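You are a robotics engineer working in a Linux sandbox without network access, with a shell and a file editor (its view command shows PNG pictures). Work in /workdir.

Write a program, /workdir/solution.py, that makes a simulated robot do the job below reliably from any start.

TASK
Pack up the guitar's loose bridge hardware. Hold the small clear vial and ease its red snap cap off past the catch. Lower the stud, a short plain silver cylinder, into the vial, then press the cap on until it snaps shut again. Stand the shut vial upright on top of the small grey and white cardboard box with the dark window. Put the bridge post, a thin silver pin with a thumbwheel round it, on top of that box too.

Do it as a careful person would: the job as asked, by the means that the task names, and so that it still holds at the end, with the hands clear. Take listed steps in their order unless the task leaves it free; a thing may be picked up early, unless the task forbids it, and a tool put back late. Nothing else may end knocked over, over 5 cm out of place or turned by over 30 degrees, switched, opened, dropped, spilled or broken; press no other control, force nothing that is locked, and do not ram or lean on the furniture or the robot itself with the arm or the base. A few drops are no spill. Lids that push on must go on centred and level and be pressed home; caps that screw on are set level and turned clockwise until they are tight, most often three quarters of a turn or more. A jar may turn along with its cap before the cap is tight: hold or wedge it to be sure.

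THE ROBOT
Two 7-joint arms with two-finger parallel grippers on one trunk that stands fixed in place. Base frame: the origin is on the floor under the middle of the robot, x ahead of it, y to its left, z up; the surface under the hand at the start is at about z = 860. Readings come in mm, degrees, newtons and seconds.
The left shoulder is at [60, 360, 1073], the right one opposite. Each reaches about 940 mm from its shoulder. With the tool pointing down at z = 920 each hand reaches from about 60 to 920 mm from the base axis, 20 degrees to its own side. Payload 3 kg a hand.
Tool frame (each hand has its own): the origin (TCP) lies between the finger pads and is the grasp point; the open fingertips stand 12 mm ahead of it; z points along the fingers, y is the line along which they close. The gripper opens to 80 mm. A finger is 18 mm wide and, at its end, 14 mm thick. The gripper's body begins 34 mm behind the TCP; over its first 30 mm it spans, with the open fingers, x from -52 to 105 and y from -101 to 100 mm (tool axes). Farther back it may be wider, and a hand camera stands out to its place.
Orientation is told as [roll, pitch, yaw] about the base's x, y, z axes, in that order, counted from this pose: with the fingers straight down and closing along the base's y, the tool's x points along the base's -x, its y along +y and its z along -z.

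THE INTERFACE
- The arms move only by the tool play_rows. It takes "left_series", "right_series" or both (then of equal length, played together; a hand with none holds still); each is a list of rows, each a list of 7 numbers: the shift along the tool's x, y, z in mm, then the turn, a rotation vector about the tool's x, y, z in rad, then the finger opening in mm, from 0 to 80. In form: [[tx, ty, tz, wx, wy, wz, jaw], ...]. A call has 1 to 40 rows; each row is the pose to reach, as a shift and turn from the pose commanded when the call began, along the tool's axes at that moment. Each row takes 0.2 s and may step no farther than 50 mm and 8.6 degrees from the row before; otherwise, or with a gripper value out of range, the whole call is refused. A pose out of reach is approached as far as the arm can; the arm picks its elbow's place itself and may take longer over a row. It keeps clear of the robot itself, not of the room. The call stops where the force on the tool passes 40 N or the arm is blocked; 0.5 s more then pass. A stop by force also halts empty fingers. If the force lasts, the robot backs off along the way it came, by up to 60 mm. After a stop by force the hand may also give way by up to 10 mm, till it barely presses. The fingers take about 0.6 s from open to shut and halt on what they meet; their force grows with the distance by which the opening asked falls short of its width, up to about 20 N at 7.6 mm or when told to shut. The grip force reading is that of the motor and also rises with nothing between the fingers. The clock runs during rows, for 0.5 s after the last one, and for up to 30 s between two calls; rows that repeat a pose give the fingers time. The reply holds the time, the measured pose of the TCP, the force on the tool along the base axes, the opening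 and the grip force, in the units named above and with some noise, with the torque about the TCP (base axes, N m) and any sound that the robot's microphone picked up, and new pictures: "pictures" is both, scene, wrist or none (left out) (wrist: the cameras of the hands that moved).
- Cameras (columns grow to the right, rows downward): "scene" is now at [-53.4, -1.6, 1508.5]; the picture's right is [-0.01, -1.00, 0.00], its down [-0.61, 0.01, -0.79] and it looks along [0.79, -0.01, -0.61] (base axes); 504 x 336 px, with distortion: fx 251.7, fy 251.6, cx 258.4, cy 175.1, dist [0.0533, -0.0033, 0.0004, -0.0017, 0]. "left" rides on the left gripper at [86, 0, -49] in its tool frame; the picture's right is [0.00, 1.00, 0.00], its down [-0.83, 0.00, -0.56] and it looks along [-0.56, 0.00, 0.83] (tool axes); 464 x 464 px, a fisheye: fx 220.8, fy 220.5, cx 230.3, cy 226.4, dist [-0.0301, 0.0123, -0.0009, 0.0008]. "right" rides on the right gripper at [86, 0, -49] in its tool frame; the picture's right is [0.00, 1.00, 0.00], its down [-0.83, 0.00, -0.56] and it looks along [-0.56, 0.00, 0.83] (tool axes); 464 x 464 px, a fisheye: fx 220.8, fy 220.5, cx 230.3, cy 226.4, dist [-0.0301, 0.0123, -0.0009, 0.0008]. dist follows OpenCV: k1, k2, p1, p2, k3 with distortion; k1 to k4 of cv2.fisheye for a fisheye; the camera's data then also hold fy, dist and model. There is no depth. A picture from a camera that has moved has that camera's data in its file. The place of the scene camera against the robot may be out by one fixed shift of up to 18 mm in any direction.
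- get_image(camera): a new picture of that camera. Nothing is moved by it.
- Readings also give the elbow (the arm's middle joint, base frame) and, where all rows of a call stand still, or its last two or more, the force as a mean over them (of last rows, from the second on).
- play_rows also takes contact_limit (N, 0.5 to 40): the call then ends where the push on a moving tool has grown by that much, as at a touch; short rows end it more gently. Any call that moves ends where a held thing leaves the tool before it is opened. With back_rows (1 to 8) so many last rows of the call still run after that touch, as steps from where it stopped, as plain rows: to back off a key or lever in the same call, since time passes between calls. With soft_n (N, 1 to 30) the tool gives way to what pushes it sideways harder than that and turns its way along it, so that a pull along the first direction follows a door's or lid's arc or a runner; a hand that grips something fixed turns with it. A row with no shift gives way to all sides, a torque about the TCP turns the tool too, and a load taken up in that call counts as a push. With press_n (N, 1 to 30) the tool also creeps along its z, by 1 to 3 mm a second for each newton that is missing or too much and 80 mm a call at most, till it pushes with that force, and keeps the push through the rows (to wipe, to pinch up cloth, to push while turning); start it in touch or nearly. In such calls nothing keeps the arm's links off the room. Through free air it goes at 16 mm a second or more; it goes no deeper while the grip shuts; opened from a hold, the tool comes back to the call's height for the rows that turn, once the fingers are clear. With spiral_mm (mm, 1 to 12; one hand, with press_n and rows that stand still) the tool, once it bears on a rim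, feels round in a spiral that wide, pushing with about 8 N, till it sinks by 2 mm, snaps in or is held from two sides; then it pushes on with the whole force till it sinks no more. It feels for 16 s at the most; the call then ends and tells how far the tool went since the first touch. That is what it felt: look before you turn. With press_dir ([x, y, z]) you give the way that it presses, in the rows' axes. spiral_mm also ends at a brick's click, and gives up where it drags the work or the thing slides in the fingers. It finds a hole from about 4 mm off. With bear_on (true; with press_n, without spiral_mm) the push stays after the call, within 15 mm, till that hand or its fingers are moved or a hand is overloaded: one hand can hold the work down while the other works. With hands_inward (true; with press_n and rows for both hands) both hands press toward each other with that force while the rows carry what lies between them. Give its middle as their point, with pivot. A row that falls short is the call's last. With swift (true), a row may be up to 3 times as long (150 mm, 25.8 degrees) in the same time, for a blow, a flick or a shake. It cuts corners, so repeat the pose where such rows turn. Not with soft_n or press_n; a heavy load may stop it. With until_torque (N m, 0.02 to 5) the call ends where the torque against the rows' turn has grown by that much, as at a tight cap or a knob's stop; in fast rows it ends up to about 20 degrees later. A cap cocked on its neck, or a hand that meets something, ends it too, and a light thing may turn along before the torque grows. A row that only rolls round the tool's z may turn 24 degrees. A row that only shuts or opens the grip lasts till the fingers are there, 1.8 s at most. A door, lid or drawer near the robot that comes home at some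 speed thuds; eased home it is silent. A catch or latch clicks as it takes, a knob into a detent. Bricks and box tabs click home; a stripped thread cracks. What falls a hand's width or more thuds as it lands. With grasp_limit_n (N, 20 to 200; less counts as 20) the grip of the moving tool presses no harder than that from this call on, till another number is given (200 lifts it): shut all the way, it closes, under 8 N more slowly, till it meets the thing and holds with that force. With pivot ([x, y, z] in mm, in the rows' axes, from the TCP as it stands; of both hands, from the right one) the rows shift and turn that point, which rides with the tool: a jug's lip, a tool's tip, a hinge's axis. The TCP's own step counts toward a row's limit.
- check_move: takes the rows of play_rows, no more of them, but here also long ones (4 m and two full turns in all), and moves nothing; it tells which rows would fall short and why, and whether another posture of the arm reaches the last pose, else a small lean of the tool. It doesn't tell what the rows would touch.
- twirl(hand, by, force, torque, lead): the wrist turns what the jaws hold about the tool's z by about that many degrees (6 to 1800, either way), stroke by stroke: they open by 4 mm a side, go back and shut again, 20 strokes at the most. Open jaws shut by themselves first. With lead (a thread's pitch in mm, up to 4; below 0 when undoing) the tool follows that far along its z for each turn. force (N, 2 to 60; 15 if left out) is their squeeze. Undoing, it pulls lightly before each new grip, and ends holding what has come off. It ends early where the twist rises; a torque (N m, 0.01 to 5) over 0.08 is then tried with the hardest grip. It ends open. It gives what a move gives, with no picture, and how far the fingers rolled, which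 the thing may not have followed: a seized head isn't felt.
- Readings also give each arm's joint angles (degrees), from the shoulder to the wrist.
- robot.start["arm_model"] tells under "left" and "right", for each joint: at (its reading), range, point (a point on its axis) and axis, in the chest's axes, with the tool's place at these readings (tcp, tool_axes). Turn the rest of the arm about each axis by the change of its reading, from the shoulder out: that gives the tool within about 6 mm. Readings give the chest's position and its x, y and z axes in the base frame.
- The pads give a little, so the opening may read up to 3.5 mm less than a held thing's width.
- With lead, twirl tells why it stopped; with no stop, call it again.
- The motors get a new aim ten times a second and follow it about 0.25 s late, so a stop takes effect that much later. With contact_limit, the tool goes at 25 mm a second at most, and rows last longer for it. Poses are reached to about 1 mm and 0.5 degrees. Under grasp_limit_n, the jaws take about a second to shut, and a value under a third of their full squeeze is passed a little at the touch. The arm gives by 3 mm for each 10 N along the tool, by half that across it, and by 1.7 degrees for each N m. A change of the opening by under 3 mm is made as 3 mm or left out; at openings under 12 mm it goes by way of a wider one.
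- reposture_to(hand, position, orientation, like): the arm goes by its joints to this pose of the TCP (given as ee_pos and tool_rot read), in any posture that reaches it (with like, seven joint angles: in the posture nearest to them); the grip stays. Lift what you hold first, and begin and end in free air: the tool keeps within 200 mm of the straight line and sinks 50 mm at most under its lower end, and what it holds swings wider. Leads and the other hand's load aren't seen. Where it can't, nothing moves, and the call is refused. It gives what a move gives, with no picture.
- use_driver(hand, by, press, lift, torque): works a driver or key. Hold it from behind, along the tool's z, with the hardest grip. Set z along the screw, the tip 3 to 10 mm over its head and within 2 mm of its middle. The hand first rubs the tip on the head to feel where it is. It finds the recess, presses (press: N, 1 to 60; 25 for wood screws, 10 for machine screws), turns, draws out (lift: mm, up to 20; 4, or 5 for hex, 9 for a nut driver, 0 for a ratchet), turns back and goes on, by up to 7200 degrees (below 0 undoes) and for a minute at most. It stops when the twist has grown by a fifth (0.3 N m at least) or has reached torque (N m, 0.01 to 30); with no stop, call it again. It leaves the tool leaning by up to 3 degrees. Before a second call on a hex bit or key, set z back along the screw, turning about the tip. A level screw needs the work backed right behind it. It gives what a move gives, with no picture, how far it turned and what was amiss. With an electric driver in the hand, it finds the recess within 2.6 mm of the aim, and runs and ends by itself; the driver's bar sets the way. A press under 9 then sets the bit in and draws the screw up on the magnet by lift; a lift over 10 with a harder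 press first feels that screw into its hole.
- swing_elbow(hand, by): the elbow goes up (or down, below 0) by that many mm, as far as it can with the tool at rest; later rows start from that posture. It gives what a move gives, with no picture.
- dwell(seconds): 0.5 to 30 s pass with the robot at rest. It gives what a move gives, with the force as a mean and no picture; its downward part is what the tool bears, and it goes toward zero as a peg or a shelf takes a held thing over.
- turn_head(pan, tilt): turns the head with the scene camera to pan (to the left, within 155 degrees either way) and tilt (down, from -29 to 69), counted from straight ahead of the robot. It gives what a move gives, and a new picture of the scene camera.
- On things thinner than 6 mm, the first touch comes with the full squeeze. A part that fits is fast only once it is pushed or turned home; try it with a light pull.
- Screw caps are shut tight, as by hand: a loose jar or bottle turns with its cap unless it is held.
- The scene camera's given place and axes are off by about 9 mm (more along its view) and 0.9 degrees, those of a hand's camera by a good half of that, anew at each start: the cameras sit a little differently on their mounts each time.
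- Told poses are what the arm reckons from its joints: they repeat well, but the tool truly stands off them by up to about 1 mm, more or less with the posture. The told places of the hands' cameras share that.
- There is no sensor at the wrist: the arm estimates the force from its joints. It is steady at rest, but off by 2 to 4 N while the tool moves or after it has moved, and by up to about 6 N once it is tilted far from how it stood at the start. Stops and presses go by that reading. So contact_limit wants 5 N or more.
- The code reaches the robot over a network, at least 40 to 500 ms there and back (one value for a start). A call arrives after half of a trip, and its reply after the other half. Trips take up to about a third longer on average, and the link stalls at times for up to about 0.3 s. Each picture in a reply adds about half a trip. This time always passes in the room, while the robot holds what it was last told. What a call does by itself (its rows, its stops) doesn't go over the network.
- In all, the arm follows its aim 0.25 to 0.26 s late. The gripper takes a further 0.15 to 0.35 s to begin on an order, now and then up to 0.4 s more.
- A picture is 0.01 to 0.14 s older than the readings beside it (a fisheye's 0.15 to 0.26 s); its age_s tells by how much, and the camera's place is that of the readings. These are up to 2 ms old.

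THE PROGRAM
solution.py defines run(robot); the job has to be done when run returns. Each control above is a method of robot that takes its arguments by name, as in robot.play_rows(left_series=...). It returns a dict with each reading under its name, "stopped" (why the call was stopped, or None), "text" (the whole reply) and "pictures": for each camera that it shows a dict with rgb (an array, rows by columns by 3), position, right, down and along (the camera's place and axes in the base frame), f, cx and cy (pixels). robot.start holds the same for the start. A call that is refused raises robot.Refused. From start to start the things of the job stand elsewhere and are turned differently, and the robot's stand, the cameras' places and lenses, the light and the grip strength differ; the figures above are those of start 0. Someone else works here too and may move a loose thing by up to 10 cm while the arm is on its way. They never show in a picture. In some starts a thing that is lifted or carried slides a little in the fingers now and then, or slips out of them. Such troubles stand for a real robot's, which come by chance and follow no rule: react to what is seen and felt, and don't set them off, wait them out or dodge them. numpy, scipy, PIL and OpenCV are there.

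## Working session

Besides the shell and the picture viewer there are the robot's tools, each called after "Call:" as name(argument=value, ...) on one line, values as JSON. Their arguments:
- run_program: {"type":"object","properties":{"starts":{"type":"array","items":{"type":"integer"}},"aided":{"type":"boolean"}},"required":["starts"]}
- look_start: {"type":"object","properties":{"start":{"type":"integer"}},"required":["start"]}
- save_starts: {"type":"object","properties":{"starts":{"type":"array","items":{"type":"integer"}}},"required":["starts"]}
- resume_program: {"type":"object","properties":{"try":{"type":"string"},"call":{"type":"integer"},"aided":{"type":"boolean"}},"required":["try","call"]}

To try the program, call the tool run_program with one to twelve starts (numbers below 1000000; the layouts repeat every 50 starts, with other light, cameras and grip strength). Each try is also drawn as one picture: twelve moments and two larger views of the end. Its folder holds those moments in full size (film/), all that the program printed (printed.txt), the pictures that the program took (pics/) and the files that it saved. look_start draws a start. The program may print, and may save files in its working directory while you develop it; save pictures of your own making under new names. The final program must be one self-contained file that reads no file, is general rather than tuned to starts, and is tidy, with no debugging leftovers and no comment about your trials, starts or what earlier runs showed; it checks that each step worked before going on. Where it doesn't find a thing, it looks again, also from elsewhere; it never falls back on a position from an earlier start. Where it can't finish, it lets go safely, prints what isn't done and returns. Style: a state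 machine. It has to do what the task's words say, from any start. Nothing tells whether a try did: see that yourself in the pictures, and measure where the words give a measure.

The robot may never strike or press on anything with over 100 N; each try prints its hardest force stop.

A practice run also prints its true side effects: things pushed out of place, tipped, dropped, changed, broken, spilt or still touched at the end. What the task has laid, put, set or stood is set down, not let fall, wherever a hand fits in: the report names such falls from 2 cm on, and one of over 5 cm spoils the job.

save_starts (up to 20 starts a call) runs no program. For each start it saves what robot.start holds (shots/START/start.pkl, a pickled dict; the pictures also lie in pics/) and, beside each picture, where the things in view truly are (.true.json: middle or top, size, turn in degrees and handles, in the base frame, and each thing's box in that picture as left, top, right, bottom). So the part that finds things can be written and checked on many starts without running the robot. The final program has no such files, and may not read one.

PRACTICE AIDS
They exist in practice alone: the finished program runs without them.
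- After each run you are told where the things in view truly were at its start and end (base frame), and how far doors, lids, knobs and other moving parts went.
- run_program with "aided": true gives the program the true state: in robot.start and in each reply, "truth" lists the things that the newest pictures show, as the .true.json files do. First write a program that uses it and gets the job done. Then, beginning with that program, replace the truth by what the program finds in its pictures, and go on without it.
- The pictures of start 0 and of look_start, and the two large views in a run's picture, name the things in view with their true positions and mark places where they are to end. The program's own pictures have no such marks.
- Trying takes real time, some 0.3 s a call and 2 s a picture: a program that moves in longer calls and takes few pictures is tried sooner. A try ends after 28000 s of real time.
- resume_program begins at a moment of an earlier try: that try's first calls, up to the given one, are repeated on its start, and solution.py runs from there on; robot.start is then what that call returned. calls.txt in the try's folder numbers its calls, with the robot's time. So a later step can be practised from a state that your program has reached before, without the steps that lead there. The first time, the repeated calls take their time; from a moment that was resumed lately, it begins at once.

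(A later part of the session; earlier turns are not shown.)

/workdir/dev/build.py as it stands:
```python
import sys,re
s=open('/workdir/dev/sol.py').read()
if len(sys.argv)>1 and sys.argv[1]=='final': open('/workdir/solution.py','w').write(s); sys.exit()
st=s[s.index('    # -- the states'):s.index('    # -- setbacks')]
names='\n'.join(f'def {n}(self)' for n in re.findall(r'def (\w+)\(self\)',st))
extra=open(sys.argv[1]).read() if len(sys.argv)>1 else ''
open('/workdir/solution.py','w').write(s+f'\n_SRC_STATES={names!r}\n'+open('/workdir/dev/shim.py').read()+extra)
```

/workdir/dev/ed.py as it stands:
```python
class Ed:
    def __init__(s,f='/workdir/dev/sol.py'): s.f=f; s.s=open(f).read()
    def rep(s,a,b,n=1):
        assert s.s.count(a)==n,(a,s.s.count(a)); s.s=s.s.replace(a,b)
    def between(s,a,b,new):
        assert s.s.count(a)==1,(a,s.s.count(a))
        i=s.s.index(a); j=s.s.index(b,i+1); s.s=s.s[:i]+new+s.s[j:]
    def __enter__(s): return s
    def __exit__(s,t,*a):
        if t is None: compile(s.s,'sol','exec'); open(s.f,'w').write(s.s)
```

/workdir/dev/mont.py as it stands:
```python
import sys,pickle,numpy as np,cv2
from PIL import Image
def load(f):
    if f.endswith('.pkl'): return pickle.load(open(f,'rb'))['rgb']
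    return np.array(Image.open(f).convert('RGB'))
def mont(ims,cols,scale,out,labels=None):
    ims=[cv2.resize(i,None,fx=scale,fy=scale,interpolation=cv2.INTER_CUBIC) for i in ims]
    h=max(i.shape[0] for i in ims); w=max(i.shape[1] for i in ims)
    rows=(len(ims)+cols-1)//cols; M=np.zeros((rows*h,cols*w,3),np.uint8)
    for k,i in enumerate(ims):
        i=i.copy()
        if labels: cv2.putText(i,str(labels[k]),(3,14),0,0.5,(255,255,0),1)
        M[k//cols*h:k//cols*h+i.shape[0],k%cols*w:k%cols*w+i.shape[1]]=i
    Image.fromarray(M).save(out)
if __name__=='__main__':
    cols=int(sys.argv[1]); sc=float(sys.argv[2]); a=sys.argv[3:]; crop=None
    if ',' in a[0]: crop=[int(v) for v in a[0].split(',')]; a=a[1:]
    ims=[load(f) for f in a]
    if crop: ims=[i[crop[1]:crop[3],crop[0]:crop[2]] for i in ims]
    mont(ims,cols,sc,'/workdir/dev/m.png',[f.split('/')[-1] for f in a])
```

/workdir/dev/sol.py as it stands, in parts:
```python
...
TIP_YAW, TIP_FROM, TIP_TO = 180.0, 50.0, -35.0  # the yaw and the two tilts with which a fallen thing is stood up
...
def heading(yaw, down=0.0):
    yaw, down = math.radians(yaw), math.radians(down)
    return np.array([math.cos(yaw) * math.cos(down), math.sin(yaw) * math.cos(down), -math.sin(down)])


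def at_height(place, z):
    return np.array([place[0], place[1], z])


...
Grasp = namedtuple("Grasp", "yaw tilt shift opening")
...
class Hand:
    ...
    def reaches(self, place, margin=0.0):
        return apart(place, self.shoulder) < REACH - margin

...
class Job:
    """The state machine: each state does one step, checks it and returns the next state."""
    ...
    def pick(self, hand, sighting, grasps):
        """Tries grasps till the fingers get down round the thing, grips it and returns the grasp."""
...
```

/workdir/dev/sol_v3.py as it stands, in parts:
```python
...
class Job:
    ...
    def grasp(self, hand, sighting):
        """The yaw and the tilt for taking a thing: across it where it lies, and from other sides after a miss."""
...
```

Call:
run_program(starts=[3313,3262], aided=true)

```text
start 3313: the program ran to its end; ended at 439 s after 278 calls; force stops 0; side effects: none; picture: runs/034_start3313/film.png
truly, at the start (base frame, mm): fret wire vial middle [450.0, 50.0, 878.0], turned -90.0 degrees; tailpiece stud middle [747.0, -260.0, 868.0], turned -90.0 degrees; bridge box middle [698.0, -312.0, 876.0], turned -68.0 degrees; bridge post middle [431.0, 99.0, 867.0], turned 94.0 degrees; red vial cap middle [450.0, 50.0, 902.0], turned -90.0 degrees; body routing template middle [420.0, -288.0, 868.0], turned -90.0 degrees; unfinished guitar body middle [498.0, -390.0, 899.0], turned -95.0 degrees; caliper slider middle [634.0, -39.0, 867.0], slid to -0.0 (shut 0.0, open 110.0); black humbucker pickup middle [770.0, 170.0, 869.0], turned -69.0 degrees; vernier caliper middle [612.0, -92.0, 866.0], turned -106.0 degrees; box flap middle [673.0, -253.0, 877.0], turned to -0.0 degrees (shut 0.0, open 150.0); test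 box level knob middle [702.0, -128.0, 903.0], turned to 0.0 degrees (shut 0.0, open 270.0); cavity cover template middle [595.0, -100.0, 862.0], turned -90.0 degrees; pickup test box middle [689.0, -153.0, 880.0], turned -122.0 degrees; green pencil middle [559.0, -517.0, 925.0], turned 121.0 degrees; maple headstock veneer middle [645.0, 330.0, 861.0], turned -93.0 degrees
truly, at the end (base frame, mm): fret wire vial middle [711.0, -348.0, 911.0], turned 93.0 degrees; tailpiece stud middle [713.0, -347.0, 904.0], turned -54.0 degrees; bridge box middle [698.0, -312.0, 876.0], turned -68.0 degrees; bridge post middle [686.0, -279.0, 901.0], turned -46.0 degrees; red vial cap middle [711.0, -348.0, 935.0], turned 89.0 degrees; box flap middle [674.0, -253.0, 877.0], turned to 0.0 degrees (shut 0.0, open 150.0); test box toggle switch middle [653.0, -180.0, 908.0], turned to 32.0 degrees (shut 32.0, open -32.0); pickup test box middle [689.0, -153.0, 880.0], turned -122.0 degrees; test box level knob middle [702.0, -128.0, 903.0], turned to 0.0 degrees (shut 0.0, open 270.0); drill chuck key middle [682.0, -401.0, 869.0], turned -180.0 degrees; small yellow screwdriver middle [693.0, -417.0, 866.0], turned 43.0 degrees; amber screwdriver middle [714.0, -421.0, 868.0], turned 53.0 degrees; long steel ruler middle [872.0, -364.0, 886.0], turned -107.0 degrees; cavity cover template middle [595.0, -100.0, 862.0], turned -90.0 degrees; vernier caliper middle [612.0, -92.0, 866.0], turned -106.0 degrees; black centre punch middle [706.0, -474.0, 865.0], turned -123.0 degrees
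truly, parts that move: caliper slider slides from 0 (shut) to 110 (open) mm: -0 at the start, -0 to -0 on the way, -0 at the end; box flap turns from 0 (shut) to 150 (open) degrees: -0 at the start, -0 to -0 on the way, 0 at the end; test box level knob turns from 0 (shut) to 270 (open) degrees: 0 at the start, 0 to 0 on the way, 0 at the end; middle bench drawer slides from 0 (shut) to 340 (open) mm: 0 at the start, 0 to 0 on the way, 0 at the end; test box toggle switch turns from 32 (shut) to -32 (open) degrees: 32 at the start, 32 to 32 on the way, 32 at the end; ceiling spotlight switch turns from -28 (shut) to 28 (open) degrees: 28 at the start, 28 to 28 on the way, 28 at the end; bench lamp switch turns from -28 (shut) to 28 (open) degrees: 28 at the start, 28 to 28 on the way, 28 at the end; notebook cover turns from 0 (shut) to 175 (open) degrees: -0 at the start, -0 to -0 on the way, -0 at the end
insert_stud: the stud slipped out of the right hand
take_stud: the stud is no longer where it was
put_post: the post slipped out of the right hand
put_post: the post slipped out of the right hand
The job is done.

start 3262: the program ran to its end; ended at 355 s after 174 calls; force stops 0; side effects: none; picture: runs/034_start3262/film.png
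truly, at the start (base frame, mm): fret wire vial middle [450.0, 50.0, 878.0], turned -90.0 degrees; tailpiece stud middle [747.0, -260.0, 868.0], turned -90.0 degrees; bridge box middle [698.0, -312.0, 876.0], turned -68.0 degrees; bridge post middle [467.0, 199.0, 867.0], turned -12.0 degrees; green pencil middle [559.0, -517.0, 925.0], turned 121.0 degrees; unfinished guitar body middle [498.0, -390.0, 899.0], turned -95.0 degrees; red vial cap middle [450.0, 50.0, 902.0], turned -90.0 degrees; black humbucker pickup middle [770.0, 170.0, 869.0], turned -69.0 degrees; caliper slider middle [634.0, -39.0, 867.0], slid to -0.0 (shut 0.0, open 110.0); drill chuck key middle [682.0, -400.0, 869.0], turned -180.0 degrees; maple headstock veneer middle [645.0, 330.0, 861.0], turned -93.0 degrees; small yellow screwdriver middle [693.0, -416.0, 866.0], turned 43.0 degrees; amber screwdriver middle [714.0, -420.0, 868.0], turned 53.0 degrees; body routing template middle [421.0, -288.0, 868.0], turned -90.0 degrees; box flap middle [673.0, -253.0, 877.0], turned to -0.0 degrees (shut 0.0, open 150.0); black centre punch middle [707.0, -473.0, 865.0], turned -123.0 degrees
truly, at the end (base frame, mm): fret wire vial middle [711.0, -347.0, 911.0], turned 89.0 degrees; tailpiece stud middle [710.0, -347.0, 904.0], turned 82.0 degrees; bridge box middle [698.0, -312.0, 876.0], turned -68.0 degrees; bridge post middle [684.0, -281.0, 897.0], turned -150.0 degrees; red vial cap middle [711.0, -347.0, 935.0], turned 90.0 degrees; box flap middle [674.0, -253.0, 877.0], turned to -0.0 degrees (shut 0.0, open 150.0); test box toggle switch middle [653.0, -180.0, 908.0], turned to 32.0 degrees (shut 32.0, open -32.0); pickup test box middle [689.0, -153.0, 880.0], turned -122.0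 degrees; test box level knob middle [702.0, -128.0, 903.0], turned to 0.0 degrees (shut 0.0, open 270.0); drill chuck key middle [682.0, -400.0, 869.0], turned -180.0 degrees; small yellow screwdriver middle [693.0, -416.0, 866.0], turned 43.0 degrees; amber screwdriver middle [714.0, -420.0, 868.0], turned 53.0 degrees; long steel ruler middle [872.0, -364.0, 886.0], turned -107.0 degrees; vernier caliper middle [612.0, -92.0, 866.0], turned -106.0 degrees; cavity cover template middle [595.0, -100.0, 862.0], turned -90.0 degrees; black centre punch middle [707.0, -473.0, 865.0], turned -123.0 degrees
truly, parts that move: caliper slider slides from 0 (shut) to 110 (open) mm: -0 at the start, -0 to -0 on the way, -0 at the end; box flap turns from 0 (shut) to 150 (open) degrees: -0 at the start, -0 to -0 on the way, -0 at the end; test box toggle switch turns from 32 (shut) to -32 (open) degrees: 32 at the start, 32 to 32 on the way, 32 at the end; test box level knob turns from 0 (shut) to 270 (open) degrees: 0 at the start, 0 to 0 on the way, 0 at the end; middle bench drawer slides from 0 (shut) to 340 (open) mm: 0 at the start, 0 to 0 on the way, 0 at the end; ceiling spotlight switch turns from -28 (shut) to 28 (open) degrees: 28 at the start, 28 to 28 on the way, 28 at the end; notebook cover turns from 0 (shut) to 175 (open) degrees: -0 at the start, -0 to -0 on the way, -0 at the end
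take_post: the fingers didn't get round the post
take_post: the right hand fell short of [526. 306. 958.  60.   0.]
The job is done.
```

```bash
cd /workdir/runs/033_start3313/pics; python3 /workdir/dev/mont.py 4 0.7 159_right.png 163_right.png 172_right.png 175_right.png 183_right.png 186_right.png 209_right.png 213_right.png; python3 -c "
import json
for n in (159,163,172,175,183,186,196,199,209,213): print(n,json.load(open(f'{n}_right.json')).get('position'))"; grep -n -B16 -A8 "fell short" /workdir/runs/034_start3262/log.txt | cut -c1-260
```

```text
159 [479.3, 99.3, 1007.1]
163 [512.2, 97.9, 1008.3]
172 [510.9, 96.5, 1006.8]
175 [516.4, 98.1, 1007.3]
183 [513.2, 98.8, 1008.5]
186 [515.7, 96.6, 1008.0]
196 [514.4, 98.3, 1007.1]
199 [514.8, 97.2, 1007.5]
209 [513.4, 97.7, 1008.1]
213 [515.2, 98.0, 1007.9]
196-      straddle post lying sure [170.   0.   0.  34.] True [463.3 201.1 874.9]
197-    #144 t287 r n3 [463.4 201.1 875.1] [ -0.1   0.1 169.8] F [-1.4 -0.2  0.3] gap 0.0 J7 -96.2  
198-    #145 t289 r n3 [463.4 201.1 875.1] [ -0.1   0.1 169.8] F [-1.2 -0.3  0.5] gap 34.1 J7 -96.2  
199-SETBACK the fingers didn't get round the post
200-STATE recover
201-    #146 t291 r n6 [463.5 201.  957.9] [ -0.1   0.1 169.8] F [-1.4  0.7 -0.5] gap 34.1 J7 -98.8  
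202-STATE take_post
203-    #147 t293 r n3 [389.4 212.8 958. ] [  0.2   0.1 169.9] F [-1.9 -0.9  0.9] gap 34.1 J7 -91.9  
204-  #148 look 32_take_post right  post([488.0, 240.0, 864.0], -112.0, 136)
205-      spots [0.72]
206-      ident post lying [491.  245.8 867.9] 0.47 err [ 0.5 -0.6] yaw 240 dyaw -8
207-    #149 t295 r n3 [422.2 258.7 958.1] [ -0.2  -0.1 170. ] F [-0.4 -0.5  0.1] gap 34.1 J7 -93.8  
208-  #150 look 33_take_post right 
209-      spots [0.57]
210-      ident post lying [491.2 245.5 867.9] 0.43 err [ 0.7 -0.8] yaw 240 dyaw -8
211-    #151 t300 r n17 [514.8 299.1 957.5] [ 0.1  0.1 71.9] F [-0.3 -1.1 -0.6] gap 34.1 J7 -13.4  right hand out of reach, approached as far as the arm can: row 15 (row 15: the arm is stretched; short by 6.0 mm and 5.0 degrees)
212:SETBACK the right hand fell short of [526. 306. 958.  60.   0.]
213-STATE recover
214-STATE take_post
215-    #152 t303 r n10 [444.6 297.6 958.3] [ -0.2   0.2 132. ] F [-1.9 -0.1 -0.6] gap 34.1 J7 -62.6  
216-  #153 look 34_take_post right 
217-      spots [0.59]
218-      ident post lying [490.5 245.  867.9] 0.46 err [-0.  -1.3] yaw 240 dyaw -8
219-    #154 t310 r n25 [550.8 210.3 957. ] [ -0.1   0.2 -30. ] F [-0.4 -1.4 -0.9] gap 38.1 J7 79.5  
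220-  #155 look 35_take_post right 
```

View /workdir/dev/m.png

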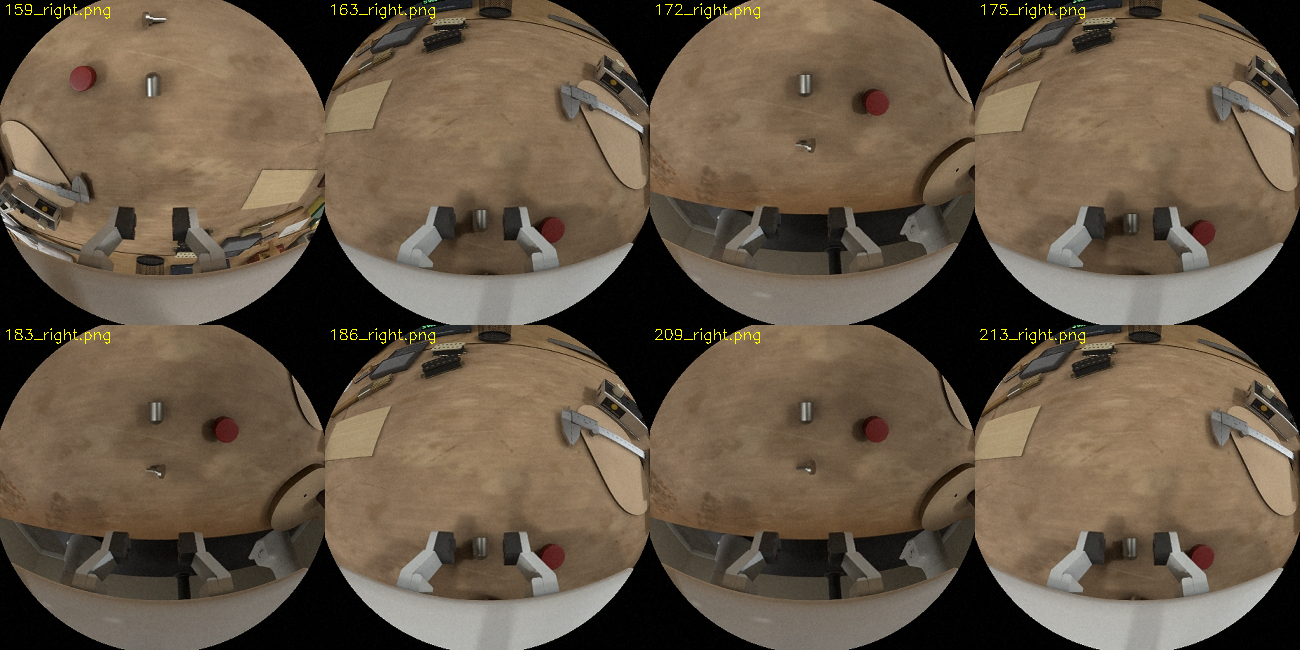

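```bash
cd /workdir/dev; python3 - <<'E'
from ed import Ed
with Ed() as e:
    e.rep('''        from_above = sighting.sure and rest.name == "lying" and not grasp.tilt
        over = at_height(sighting.place, grip + 35) + (70 if from_above else 0) * heading(grasp.yaw)
''','''        beyond = sighting.place + 70 * heading(grasp.yaw)
        from_above = sighting.sure and rest.name == "lying" and not grasp.tilt and hand.reaches(beyond)
        over = at_height(beyond if from_above else sighting.place, grip + 35)
''')
    e.rep('''        self.pick(right, sighting, [Grasp(yaw, TIP_FROM, 0, kind.width + 19)])
''','''        tilt = TIP_FROM - 9 * bool(self.failed)     # with less tilt, the hand's body clears a small thing under it
        self.pick(right, sighting, [Grasp(yaw, tilt, 0, kind.width + 19)])
''')
E
cat fb.py; echo ----; cat rb.py | head -70; awk 'length>120' sol.py
```

```text
import sys,subprocess
open('/workdir/dev/x_f.py','w').write('\nFAULTS='+sys.argv[1]+'\n'+open('/workdir/dev/x_fault.py').read())
subprocess.run(['python3','/workdir/dev/build.py','/workdir/dev/x_f.py'])
----
import sys,subprocess
open('/workdir/dev/x_f.py','w').write('\nCASES='+sys.argv[1]+'\n'+open('/workdir/dev/x_rare.py').read())
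subprocess.run(['python3','/workdir/dev/build.py','/workdir/dev/x_f.py'])
```

```bash
cd /workdir/dev; cat x_fault.py; echo ----; cat x_rare.py; ls /workdir/runs | grep -E '^02[67]'; cat /workdir/runs/026_start*/solution.py | grep '^FAULTS' | head -1
```

```text
# fault injection for practice: opens the fingers on the way, as a slip would
import os as _os, json as _json
_start = re.search(r'start(\d+)', _os.getcwd())
_FAULTS = [list(f) for f in FAULTS.get(int(_start[1]) if _start else -1, [])]   # [state, mm carried in that state]
_play = Hand.play
_C = {'state': None, 'mm': 0}
def _play2(self, rows, **o):
    if _C['state'] != _S['state']: _C.update(state=_S['state'], mm=0)
    f = next((f for f in _FAULTS if f[0] == _S['state']), None)
    if not (f and self.holds) or 'contact_limit' in o or (self.name == 'left' and _S['job'].cap_offset is not None): return _play(self, rows, **o)
    P = np.vstack([np.zeros(3), np.array(rows, float)[:, :3]]); run = _C['mm'] + np.cumsum(np.linalg.norm(np.diff(P, axis=0), axis=1))
    if run[-1] < f[1]: _C['mm'] = run[-1]; return _play(self, rows, **o)
    k = int(np.argmax(run >= f[1])); _FAULTS.remove(f); g = self.gap + 5
    ser = [[*map(float, r), self.jaw if i < k else g] for i, r in enumerate(rows[:k + 4])]
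    ser += [ser[-1]] * min(3, 40 - len(ser))
    self.link.call('play_rows', **{self.name + '_series': ser}); _log('FAULT', f, self.tcp)
    self.link.call('dwell', seconds=1.0)
    return _play(self, [[0] * 6] * 3)
Hand.play = _play2
_init = Job.__init__
def _init2(self, robot): _init(self, robot); _S['job'] = self
Job.__init__ = _init2
----

# rare situations, one for each start
import os as _os
_case = CASES.get(int(re.search(r'start(\d+)', _os.getcwd())[1]))
def _once(name, before):
    f = getattr(Job, name)
    def g(self):
        if not _S.get('did' + name):
            _S['did' + name] = 1; r = before(self)
            if r: return r
        return f(self)
    g.__name__ = name; setattr(Job, name, g)
def _turn_cap(job):
    job.leave_vice(); job.make_way_for(job.right, SHARED); r = job.right
    for hang in (21, 17):
        s = job.close_look(CAP, job.places['cap'])
        job.pick(r, s, [Grasp(TIP_YAW, TIP_FROM, 0, 43)]); r.hang = hang; p = at_height(r.tcp, BENCH)
        r.lift(35); r.move(tilt=TIP_TO); r.lower_onto(BENCH + 21, 12, 10); r.release(); r.lift(35); job.places['cap'] = p
    job.lose(CAP, p); _log('FAULT turned cap'); return job.recover
def _stand_post(job):
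    s = job.find(POST, np.array([490, 290, BENCH]), 260); r = job.right; job.make_way_for(r, s.place)
    job.sighting = s; job.bring_round(); job.turn += 0
    h = job.carrier; yaw = h.yaws(SHARED, _POSTYAW + job.turn, 360)
    if not yaw: _log('NOYAW'); yaw = h.yaws(SHARED, _POSTYAW + job.turn, 180)
    job.set_down(h, SHARED, yaw[0], 0); job.carrier = None
    s = job.close_look(POST, SHARED); job.pick(r, s, [Grasp(TIP_YAW, TIP_FROM, 0, 34)]); p = at_height(r.tcp, BENCH)
    r.lift(35); r.move(tilt=-25); r.lower_onto(BENCH + 21, 12, 10); r.release(); r.lift(35)
    job.lose(POST, p); _log('FAULT stood post'); return job.recover
_POSTYAW = 180
def _drop_vial(job):
    job.leave_vice(); l = job.left
    job.link.call('play_rows', left_series=[[0, 0, -10 * k, 0, 0, 0, 30] for k in range(1, 5)]); job.link.call('dwell', seconds=2)
    _log('FAULT open vial'); l.play([[0] * 6] * 3)
def _quit(job): job.give_up(); raise SystemExit
if _case == 'cap': _once('take_cap', _turn_cap)
if _case == 'post': _once('take_post', _stand_post)
if _case == 'open': _once('take_stud', _drop_vial)
if _case == 'openfull': _once('take_cap', _drop_vial)
if _case and _case.startswith('quit'):
    def _q(job): job.setbacks = 99; return job.take_cap
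    _once(_case[5:], _q)
026_start11
026_start25
026_start26
026_start27
026_start28
026_start29
027_start12
027_start13
027_start14
027_start15
027_start16
027_start17
FAULTS={25:[['insert_stud',150]],26:[['insert_stud',300]],27:[['insert_stud',380]],28:[['shut_vial',120]],29:[['shut_vial',200]],11:[['put_post',200]]}
```

```bash
cd /workdir/dev; cat > x_f.py <<'E'

FAULTS={4001:[['insert_stud',300]],4002:[['insert_stud',380]],4003:[['hand_over',120]],4004:[['hand_over',150]],4006:[['stand_vial',60]]}
CASES={4005:'cap'}
E
cat x_fault.py x_rare.py >> x_f.py; cat >> x_f.py <<'E'
_tip = Job.tip_up
def tip_up(self):
    self.failed.append(Grasp(0, 0, 0, 0)); return _tip(self)
Job.tip_up = tip_up
E
python3 build.py x_f.py
```

```text
(no output)
```

Call:
run_program(starts=[4001,4002,4003,4004,4005,4006], aided=true)

```text
start 4001: the program ran to its end; ended at 526 s after 256 calls; force stops 0; side effects: none; picture: runs/035_start4001/film.png
truly, at the start (base frame, mm): fret wire vial middle [550.0, 150.0, 878.0], turned -90.0 degrees; tailpiece stud middle [847.0, -160.0, 868.0], turned -90.0 degrees; bridge box middle [798.0, -212.0, 876.0], turned -68.0 degrees; bridge post middle [432.0, 259.0, 867.0], turned 150.0 degrees; red vial cap middle [550.0, 150.0, 902.0], turned -90.0 degrees; unfinished guitar body middle [598.0, -290.0, 899.0], turned -95.0 degrees; body routing template middle [521.0, -188.0, 868.0], turned -90.0 degrees; green pencil middle [659.0, -417.0, 925.0], turned 121.0 degrees; box flap middle [773.0, -153.0, 877.0], turned to -0.0 degrees (shut 0.0, open 150.0); drill chuck key middle [782.0, -300.0, 869.0], turned -180.0 degrees; small yellow screwdriver middle [793.0, -316.0, 866.0], turned 43.0 degrees; amber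 screwdriver middle [814.0, -320.0, 868.0], turned 53.0 degrees; maple headstock veneer middle [745.0, 430.0, 861.0], turned -93.0 degrees; cavity cover template middle [695.0, 0.0, 862.0], turned -90.0 degrees; pickup test box middle [789.0, -53.0, 880.0], turned -122.0 degrees; test box level knob middle [802.0, -28.0, 903.0], turned to 0.0 degrees (shut 0.0, open 270.0)
truly, at the end (base frame, mm): fret wire vial middle [813.0, -249.0, 911.0], turned 90.0 degrees; tailpiece stud middle [811.0, -249.0, 904.0], turned -20.0 degrees; bridge box middle [798.0, -212.0, 876.0], turned -68.0 degrees; bridge post middle [783.0, -174.0, 897.0], turned 102.0 degrees; red vial cap middle [813.0, -249.0, 935.0], turned 90.0 degrees; box flap middle [773.0, -153.0, 877.0], turned to 0.0 degrees (shut 0.0, open 150.0); test box toggle switch middle [753.0, -80.0, 908.0], turned to 32.0 degrees (shut 32.0, open -32.0); pickup test box middle [789.0, -53.0, 880.0], turned -122.0 degrees; test box level knob middle [802.0, -28.0, 903.0], turned to 0.0 degrees (shut 0.0, open 270.0); drill chuck key middle [782.0, -300.0, 869.0], turned -180.0 degrees; small yellow screwdriver middle [793.0, -316.0, 866.0], turned 43.0 degrees; amber screwdriver middle [814.0, -320.0, 868.0], turned 53.0 degrees; long steel ruler middle [972.0, -264.0, 886.0], turned -107.0 degrees; vernier caliper middle [712.0, 8.0, 866.0], turned -106.0 degrees; cavity cover template middle [695.0, 0.0, 862.0], turned -90.0 degrees; black centre punch middle [807.0, -373.0, 865.0], turned -123.0 degrees
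truly, parts that move: box flap turns from 0 (shut) to 150 (open) degrees: -0 at the start, -0 to -0 on the way, 0 at the end; test box level knob turns from 0 (shut) to 270 (open) degrees: 0 at the start, 0 to 0 on the way, 0 at the end; caliper slider slides from 0 (shut) to 110 (open) mm: -0 at the start, -0 to -0 on the way, 0 at the end; middle bench drawer slides from 0 (shut) to 340 (open) mm: 0 at the start, 0 to 0 on the way, 0 at the end; test box toggle switch turns from 32 (shut) to -32 (open) degrees: 32 at the start, 32 to 32 on the way, 32 at the end; bench lamp switch turns from -28 (shut) to 28 (open) degrees: 28 at the start, 28 to 28 on the way, 28 at the end; right bench drawer slides from 0 (shut) to 340 (open) mm: 62 at the start, 62 to 62 on the way, 62 at the end; notebook cover turns from 0 (shut) to 175 (open) degrees: -0 at the start, -0 to -0 on the way, -0 at the end
insert_stud: the stud slipped out of the right hand
take_post: the fingers didn't get round the post
The job is done.

start 4002: the program ran to its end; ended at 753 s after 455 calls; force stops 0; side effects: none; picture: runs/035_start4002/film.png
truly, at the start (base frame, mm): fret wire vial middle [500.0, 100.0, 878.0], turned -90.0 degrees; tailpiece stud middle [797.0, -210.0, 868.0], turned -90.0 degrees; bridge box middle [748.0, -262.0, 876.0], turned -68.0 degrees; bridge post middle [457.0, 403.0, 867.0], turned -20.0 degrees; red vial cap middle [500.0, 100.0, 902.0], turned -90.0 degrees; unfinished guitar body middle [548.0, -340.0, 899.0], turned -95.0 degrees; green pencil middle [609.0, -467.0, 925.0], turned 121.0 degrees; body routing template middle [471.0, -238.0, 868.0], turned -90.0 degrees; box flap middle [723.0, -203.0, 877.0], turned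 to -0.0 degrees (shut 0.0, open 150.0); maple headstock veneer middle [695.0, 380.0, 861.0], turned -93.0 degrees; drill chuck key middle [732.0, -350.0, 869.0], turned -180.0 degrees; small yellow screwdriver middle [743.0, -366.0, 866.0], turned 43.0 degrees; amber screwdriver middle [764.0, -370.0, 868.0], turned 53.0 degrees; pickup test box middle [739.0, -103.0, 880.0], turned -122.0 degrees; test box level knob middle [752.0, -78.0, 903.0], turned to 0.0 degrees (shut 0.0, open 270.0); cavity cover template middle [645.0, -50.0, 862.0], turned -90.0 degrees
truly, at the end (base frame, mm): fret wire vial middle [766.0, -295.0, 911.0], turned 94.0 degrees; tailpiece stud middle [766.0, -295.0, 904.0], turned -35.0 degrees; bridge box middle [748.0, -262.0, 876.0], turned -68.0 degrees; bridge post middle [732.0, -221.0, 900.0], turned 111.0 degrees; red vial cap middle [766.0, -295.0, 935.0], turned 166.0 degrees; box flap middle [723.0, -203.0, 877.0], turned to -0.0 degrees (shut 0.0, open 150.0); test box toggle switch middle [703.0, -130.0, 908.0], turned to 32.0 degrees (shut 32.0, open -32.0); pickup test box middle [739.0, -103.0, 880.0], turned -122.0 degrees; test box level knob middle [752.0, -78.0, 903.0], turned to 0.0 degrees (shut 0.0, open 270.0); drill chuck key middle [732.0, -350.0, 869.0], turned -180.0 degrees; small yellow screwdriver middle [743.0, -366.0, 866.0], turned 43.0 degrees; amber screwdriver middle [764.0, -370.0, 868.0], turned 53.0 degrees; cavity cover template middle [651.0, -59.0, 862.0], turned -88.0 degrees; vernier caliper middle [667.0, -50.0, 866.0], turned -104.0 degrees; long steel ruler middle [922.0, -314.0, 886.0], turned -107.0 degrees; black centre punch middle [757.0, -423.0, 865.0], turned -123.0 degrees
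truly, parts that move: box flap turns from 0 (shut) to 150 (open) degrees: -0 at the start, -0 to -0 on the way, -0 at the end; test box level knob turns from 0 (shut) to 270 (open) degrees: 0 at the start, 0 to 0 on the way, 0 at the end; middle bench drawer slides from 0 (shut) to 340 (open) mm: 0 at the start, 0 to 0 on the way, 0 at the end; test box toggle switch turns from 32 (shut) to -32 (open) degrees: 32 at the start, 32 to 32 on the way, 32 at the end; caliper slider slides from 0 (shut) to 110 (open) mm: -0 at the start, -0 to -0 on the way, 0 at the end; bench lamp switch turns from -28 (shut) to 28 (open) degrees: 28 at the start, 28 to 28 on the way, 28 at the end; ceiling spotlight switch turns from -28 (shut) to 28 (open) degrees: 28 at the start, 28 to 28 on the way, 28 at the end; notebook cover turns from 0 (shut) to 175 (open) degrees: -0 at the start, -0 to -0 on the way, -0 at the end
insert_stud: the stud slipped out of the right hand
insert_stud: the stud slipped out of the right hand
insert_stud: the stud slipped out of the right hand
insert_stud: the stud slipped out of the right hand
shut_vial: the cap slipped out of the right hand
The job is done.

start 4003: the program ran to its end; ended at 314 s after 194 calls; force stops 0; side effects: none; picture: runs/035_start4003/film.png
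truly, at the start (base frame, mm): fret wire vial middle [500.0, 100.0, 878.0], turned -90.0 degrees; tailpiece stud middle [797.0, -210.0, 868.0], turned -90.0 degrees; bridge box middle [748.0, -262.0, 876.0], turned -68.0 degrees; bridge post middle [409.0, 160.0, 867.0], turned 121.0 degrees; unfinished guitar body middle [548.0, -340.0, 899.0], turned -95.0 degrees; red vial cap middle [500.0, 100.0, 902.0], turned -90.0 degrees; body routing template middle [471.0, -238.0, 868.0], turned -90.0 degrees; green pencil middle [609.0, -467.0, 925.0], turned 121.0 degrees; box flap middle [723.0, -203.0, 877.0], turned to -0.0 degrees (shut 0.0, open 150.0); drill chuck key middle [732.0, -350.0, 869.0], turned -180.0 degrees; cavity cover template middle [645.0, -50.0, 862.0], turned -90.0 degrees; caliper slider middle [684.0, 11.0, 867.0], slid to -0.0 (shut 0.0, open 110.0); small yellow screwdriver middle [743.0, -366.0, 866.0], turned 43.0 degrees; pickup test box middle [739.0, -103.0, 880.0], turned -122.0 degrees; test box level knob middle [752.0, -78.0, 903.0], turned to 0.0 degrees (shut 0.0, open 270.0); amber screwdriver middle [764.0, -370.0, 868.0], turned 53.0 degrees
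truly, at the end (base frame, mm): fret wire vial middle [765.0, -298.0, 911.0], turned 16.0 degrees; tailpiece stud middle [764.0, -298.0, 904.0], turned 93.0 degrees; bridge box middle [748.0, -262.0, 876.0], turned -68.0 degrees; bridge post middle [737.0, -237.0, 900.0], turned -66.0 degrees; red vial cap middle [765.0, -298.0, 935.0], turned 16.0 degrees; box flap middle [724.0, -203.0, 877.0], turned to -0.0 degrees (shut 0.0, open 150.0); test box toggle switch middle [703.0, -130.0, 908.0], turned to 32.0 degrees (shut 32.0, open -32.0); pickup test box middle [739.0, -103.0, 880.0], turned -122.0 degrees; test box level knob middle [752.0, -78.0, 903.0], turned to 0.0 degrees (shut 0.0, open 270.0); drill chuck key middle [732.0, -350.0, 869.0], turned -180.0 degrees; small yellow screwdriver middle [743.0, -366.0, 866.0], turned 43.0 degrees; amber screwdriver middle [764.0, -370.0, 868.0], turned 53.0 degrees; long steel ruler middle [922.0, -314.0, 886.0], turned -107.0 degrees; vernier caliper middle [662.0, -42.0, 866.0], turned -106.0 degrees; cavity cover template middle [645.0, -50.0, 862.0], turned -90.0 degrees; black centre punch middle [757.0, -423.0, 865.0], turned -123.0 degrees
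truly, parts that move: box flap turns from 0 (shut) to 150 (open) degrees: -0 at the start, -0 to -0 on the way, -0 at the end; caliper slider slides from 0 (shut) to 110 (open) mm: -0 at the start, -0 to -0 on the way, -0 at the end; test box level knob turns from 0 (shut) to 270 (open) degrees: 0 at the start, 0 to 0 on the way, 0 at the end; test box toggle switch turns from 32 (shut) to -32 (open) degrees: 32 at the start, 32 to 32 on the way, 32 at the end; middle bench drawer slides from 0 (shut) to 340 (open) mm: 0 at the start, 0 to 0 on the way, 0 at the end; notebook cover turns from 0 (shut) to 175 (open) degrees: -0 at the start, -0 to -0 on the way, -0 at the end; right bench drawer slides from 0 (shut) to 340 (open) mm: 62 at the start, 62 to 62 on the way, 62 at the end
hand_over: the vial slipped out of the right hand
The job is done.

start 4004: the program ran to its end; ended at 312 s after 190 calls; force stops 0; side effects: none; picture: runs/035_start4004/film.png
truly, at the start (base frame, mm): fret wire vial middle [500.0, 100.0, 878.0], turned -90.0 degrees; tailpiece stud middle [797.0, -210.0, 868.0], turned -90.0 degrees; bridge box middle [748.0, -262.0, 876.0], turned -68.0 degrees; bridge post middle [537.0, 123.0, 867.0], turned 122.0 degrees; body routing template middle [470.0, -238.0, 868.0], turned -90.0 degrees; unfinished guitar body middle [548.0, -340.0, 899.0], turned -95.0 degrees; red vial cap middle [500.0, 100.0, 902.0], turned -90.0 degrees; green pencil middle [609.0, -467.0, 925.0], turned 121.0 degrees; box flap middle [723.0, -203.0, 877.0], turned to -0.0 degrees (shut 0.0, open 150.0); caliper slider middle [684.0, 11.0, 867.0], slid to -0.0 (shut 0.0, open 110.0); cavity cover template middle [645.0, -50.0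, 862.0], turned -90.0 degrees; drill chuck key middle [732.0, -351.0, 869.0], turned -180.0 degrees; black humbucker pickup middle [820.0, 220.0, 869.0], turned -69.0 degrees; maple headstock veneer middle [695.0, 380.0, 861.0], turned -93.0 degrees; small yellow screwdriver middle [743.0, -367.0, 866.0], turned 43.0 degrees; vernier caliper middle [662.0, -42.0, 866.0], turned -106.0 degrees
truly, at the end (base frame, mm): fret wire vial middle [762.0, -299.0, 911.0], turned -30.0 degrees; tailpiece stud middle [761.0, -298.0, 904.0], turned 92.0 degrees; bridge box middle [748.0, -262.0, 876.0], turned -68.0 degrees; bridge post middle [731.0, -224.0, 900.0], turned 113.0 degrees; red vial cap middle [762.0, -299.0, 935.0], turned -29.0 degrees; box flap middle [723.0, -203.0, 877.0], turned to -0.0 degrees (shut 0.0, open 150.0); test box toggle switch middle [703.0, -130.0, 908.0], turned to 32.0 degrees (shut 32.0, open -32.0); pickup test box middle [739.0, -103.0, 880.0], turned -122.0 degrees; test box level knob middle [752.0, -78.0, 903.0], turned to 0.0 degrees (shut 0.0, open 270.0); drill chuck key middle [732.0, -351.0, 869.0], turned -180.0 degrees; small yellow screwdriver middle [743.0, -367.0, 866.0], turned 43.0 degrees; amber screwdriver middle [764.0, -371.0, 868.0], turned 53.0 degrees; long steel ruler middle [922.0, -314.0, 886.0], turned -107.0 degrees; vernier caliper middle [662.0, -42.0, 866.0], turned -106.0 degrees; cavity cover template middle [645.0, -50.0, 862.0], turned -90.0 degrees; black centre punch middle [756.0, -424.0, 865.0], turned -123.0 degrees
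truly, parts that move: box flap turns from 0 (shut) to 150 (open) degrees: -0 at the start, -0 to -0 on the way, -0 at the end; caliper slider slides from 0 (shut) to 110 (open) mm: -0 at the start, -0 to -0 on the way, -0 at the end; middle bench drawer slides from 0 (shut) to 340 (open) mm: 0 at the start, 0 to 0 on the way, 0 at the end; test box level knob turns from 0 (shut) to 270 (open) degrees: 0 at the start, 0 to 0 on the way, 0 at the end; test box toggle switch turns from 32 (shut) to -32 (open) degrees: 32 at the start, 32 to 32 on the way, 32 at the end; ceiling spotlight switch turns from -28 (shut) to 28 (open) degrees: 28 at the start, 28 to 28 on the way, 28 at the end; bench lamp switch turns from -28 (shut) to 28 (open) degrees: 28 at the start, 28 to 28 on the way, 28 at the end; notebook cover turns from 0 (shut) to 175 (open) degrees: -0 at the start, -0 to -0 on the way, -0 at the end
hand_over: the vial slipped out of the right hand
The job is done.

start 4005: the program ran to its end; ended at 511 s after 297 calls; force stops 0; side effects: none; picture: runs/035_start4005/film.png
truly, at the start (base frame, mm): fret wire vial middle [500.0, 50.0, 878.0], turned -90.0 degrees; tailpiece stud middle [797.0, -260.0, 868.0], turned -90.0 degrees; bridge box middle [748.0, -312.0, 876.0], turned -68.0 degrees; bridge post middle [373.0, 117.0, 867.0], turned -47.0 degrees; unfinished guitar body middle [548.0, -390.0, 899.0], turned -95.0 degrees; body routing template middle [471.0, -288.0, 868.0], turned -90.0 degrees; green pencil middle [609.0, -517.0, 925.0], turned 121.0 degrees; test box toggle switch middle [703.0, -180.0, 908.0], turned to 32.0 degrees (shut 32.0, open -32.0); box flap middle [723.0, -253.0, 877.0], turned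 to -0.0 degrees (shut 0.0, open 150.0); drill chuck key middle [732.0, -400.0, 869.0], turned -180.0 degrees; small yellow screwdriver middle [743.0, -416.0, 866.0], turned 43.0 degrees; red vial cap middle [500.0, 50.0, 902.0], turned -90.0 degrees; maple headstock veneer middle [695.0, 330.0, 861.0], turned -93.0 degrees; black humbucker pickup middle [820.0, 170.0, 869.0], turned -69.0 degrees; amber screwdriver middle [764.0, -420.0, 868.0], turned 53.0 degrees; pickup test box middle [739.0, -153.0, 880.0], turned -122.0 degrees
truly, at the end (base frame, mm): fret wire vial middle [762.0, -348.0, 911.0], turned 91.0 degrees; tailpiece stud middle [762.0, -347.0, 904.0], turned 98.0 degrees; bridge box middle [748.0, -312.0, 876.0], turned -68.0 degrees; bridge post middle [733.0, -278.0, 901.0], turned 141.0 degrees; red vial cap middle [762.0, -348.0, 935.0], turned 37.0 degrees; box flap middle [723.0, -253.0, 877.0], turned to 0.0 degrees (shut 0.0, open 150.0); test box toggle switch middle [703.0, -180.0, 908.0], turned to 32.0 degrees (shut 32.0, open -32.0); pickup test box middle [739.0, -153.0, 880.0], turned -122.0 degrees; test box level knob middle [752.0, -128.0, 903.0], turned to 0.0 degrees (shut 0.0, open 270.0); drill chuck key middle [732.0, -400.0, 869.0], turned -180.0 degrees; small yellow screwdriver middle [743.0, -416.0, 866.0], turned 43.0 degrees; amber screwdriver middle [764.0, -420.0, 868.0], turned 53.0 degrees; long steel ruler middle [922.0, -364.0, 886.0], turned -107.0 degrees; vernier caliper middle [662.0, -92.0, 866.0], turned -106.0 degrees; cavity cover template middle [645.0, -100.0, 862.0], turned -90.0 degrees; black centre punch middle [757.0, -473.0, 865.0], turned -123.0 degrees
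truly, parts that move: test box toggle switch turns from 32 (shut) to -32 (open) degrees: 32 at the start, 32 to 32 on the way, 32 at the end; box flap turns from 0 (shut) to 150 (open) degrees: -0 at the start, -0 to -0 on the way, 0 at the end; test box level knob turns from 0 (shut) to 270 (open) degrees: 0 at the start, 0 to 0 on the way, 0 at the end; caliper slider slides from 0 (shut) to 110 (open) mm: -0 at the start, -0 to -0 on the way, -0 at the end; middle bench drawer slides from 0 (shut) to 340 (open) mm: 0 at the start, 0 to 0 on the way, 0 at the end; ceiling spotlight switch turns from -28 (shut) to 28 (open) degrees: 28 at the start, 28 to 28 on the way, 28 at the end; bench lamp switch turns from -28 (shut) to 28 (open) degrees: 28 at the start, 28 to 28 on the way, 28 at the end; right bench drawer slides from 0 (shut) to 340 (open) mm: 62 at the start, 62 to 62 on the way, 62 at the end
park: the cap slipped out of the right hand
insert_stud: the stud missed the vial
put_post: the post slipped out of the right hand
The job is done.

start 4006: the program ran to its end; ended at 354 s after 213 calls; force stops 0; side effects: none; picture: runs/035_start4006/film.png
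truly, at the start (base frame, mm): fret wire vial middle [500.0, 100.0, 878.0], turned -90.0 degrees; tailpiece stud middle [797.0, -210.0, 868.0], turned -90.0 degrees; bridge box middle [748.0, -262.0, 876.0], turned -68.0 degrees; bridge post middle [433.0, 408.0, 867.0], turned 81.0 degrees; unfinished guitar body middle [548.0, -340.0, 899.0], turned -95.0 degrees; body routing template middle [471.0, -238.0, 868.0], turned -90.0 degrees; box flap middle [723.0, -203.0, 877.0], turned to -0.0 degrees (shut 0.0, open 150.0); green pencil middle [609.0, -467.0, 925.0], turned 121.0 degrees; test box level knob middle [752.0, -78.0, 903.0], turned to 0.0 degrees (shut 0.0, open 270.0); red vial cap middle [500.0, 100.0, 902.0], turned -90.0 degrees; pickup test box middle [739.0, -103.0, 880.0], turned -122.0 degrees; cavity cover template middle [645.0, -50.0, 862.0], turned -90.0 degrees; drill chuck key middle [732.0, -350.0, 869.0], turned -180.0 degrees; vernier caliper middle [662.0, -42.0, 866.0], turned -106.0 degrees; small yellow screwdriver middle [743.0, -366.0, 866.0], turned 43.0 degrees; amber screwdriver middle [764.0, -370.0, 868.0], turned 53.0 degrees
truly, at the end (base frame, mm): fret wire vial middle [762.0, -299.0, 911.0], turned -29.0 degrees; tailpiece stud middle [764.0, -298.0, 904.0], turned -25.0 degrees; bridge box middle [748.0, -262.0, 876.0], turned -68.0 degrees; bridge post middle [737.0, -237.0, 900.0], turned -71.0 degrees; red vial cap middle [762.0, -299.0, 935.0], turned -29.0 degrees; box flap middle [723.0, -203.0, 877.0], turned to -0.0 degrees (shut 0.0, open 150.0); test box toggle switch middle [703.0, -130.0, 908.0], turned to 32.0 degrees (shut 32.0, open -32.0); pickup test box middle [739.0, -103.0, 880.0], turned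 -122.0 degrees; test box level knob middle [752.0, -78.0, 903.0], turned to 0.0 degrees (shut 0.0, open 270.0); drill chuck key middle [732.0, -350.0, 869.0], turned -180.0 degrees; small yellow screwdriver middle [743.0, -366.0, 866.0], turned 43.0 degrees; amber screwdriver middle [764.0, -370.0, 868.0], turned 53.0 degrees; long steel ruler middle [922.0, -314.0, 886.0], turned -107.0 degrees; cavity cover template middle [645.0, -50.0, 862.0], turned -90.0 degrees; vernier caliper middle [662.0, -42.0, 866.0], turned -106.0 degrees; black centre punch middle [757.0, -423.0, 865.0], turned -123.0 degrees
truly, parts that move: box flap turns from 0 (shut) to 150 (open) degrees: -0 at the start, -0 to -0 on the way, -0 at the end; test box level knob turns from 0 (shut) to 270 (open) degrees: 0 at the start, 0 to 0 on the way, 0 at the end; middle bench drawer slides from 0 (shut) to 340 (open) mm: 0 at the start, 0 to 0 on the way, 0 at the end; caliper slider slides from 0 (shut) to 110 (open) mm: -0 at the start, -0 to -0 on the way, -0 at the end; test box toggle switch turns from 32 (shut) to -32 (open) degrees: 32 at the start, 32 to 32 on the way, 32 at the end; bench lamp switch turns from -28 (shut) to 28 (open) degrees: 28 at the start, 28 to 28 on the way, 28 at the end; ceiling spotlight switch turns from -28 (shut) to 28 (open) degrees: 28 at the start, 28 to 28 on the way, 28 at the end; notebook cover turns from 0 (shut) to 175 (open) degrees: -0 at the start, -0 to -0 on the way, -0 at the end
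stand_vial: the vial slipped out of the right hand
The job is done.
```

```bash
cd /workdir/runs; for s in 4001 4002 4003 4004 4005 4006; do echo "== $s: $(grep '^STATE' 035_start$s/log.txt | cut -d' ' -f2 | tr '\n' ' ')"; grep -E "straddle .* 41\." 035_start$s/log.txt | cut -c1-120; done
```

```text
== 4001: prepare take_vial hand_over open_vial park take_stud insert_stud recover take_stud bring_round set_aside take_stud insert_stud check_stud take_cap shut_vial take_back stand_vial take_post recover take_post bring_round set_aside take_post put_post 
== 4002: prepare take_vial hand_over open_vial park take_stud insert_stud recover take_stud insert_stud recover take_stud bring_round set_aside take_stud insert_stud recover take_stud bring_round set_aside take_stud tip_up take_stud insert_stud recover take_stud bring_round set_aside take_stud tip_up take_stud insert_stud check_stud take_cap shut_vial recover take_cap shut_vial take_back stand_vial take_post bring_round set_aside take_post put_post 
      straddle stud lying sure [190.  41.   0.  33.] True [479.3 111.6 878.3]
      straddle stud lying sure [180.  41.   0.  33.] True [479.3 112.5 875.9]
== 4003: prepare take_vial hand_over recover take_vial hand_over open_vial park take_stud insert_stud check_stud take_cap shut_vial take_back stand_vial take_post put_post 
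== 4004: prepare take_vial hand_over recover take_vial hand_over open_vial park take_stud insert_stud check_stud take_cap shut_vial take_back stand_vial take_post put_post 
== 4005: prepare take_vial hand_over open_vial park recover take_stud insert_stud recover insert_stud check_stud recover take_cap tip_up take_cap tip_up take_cap shut_vial take_back stand_vial take_post put_post recover take_post put_post 
      straddle cap upturned sure [180.  41.   0.  43.] True [471.7  32.2 876.8]
      straddle cap lying sure [180.  41.   0.  43.] True [466.5  35.4 876.7]
== 4006: prepare take_vial hand_over open_vial park take_stud insert_stud check_stud take_cap shut_vial take_back stand_vial recover take_vial stand_vial take_post bring_round set_aside take_post put_post 
```

```bash
cd /workdir/dev; cp sol.py sol_v8.py; python3 build.py final; cmp sol.py /workdir/solution.py && echo same
```

```text
same
```

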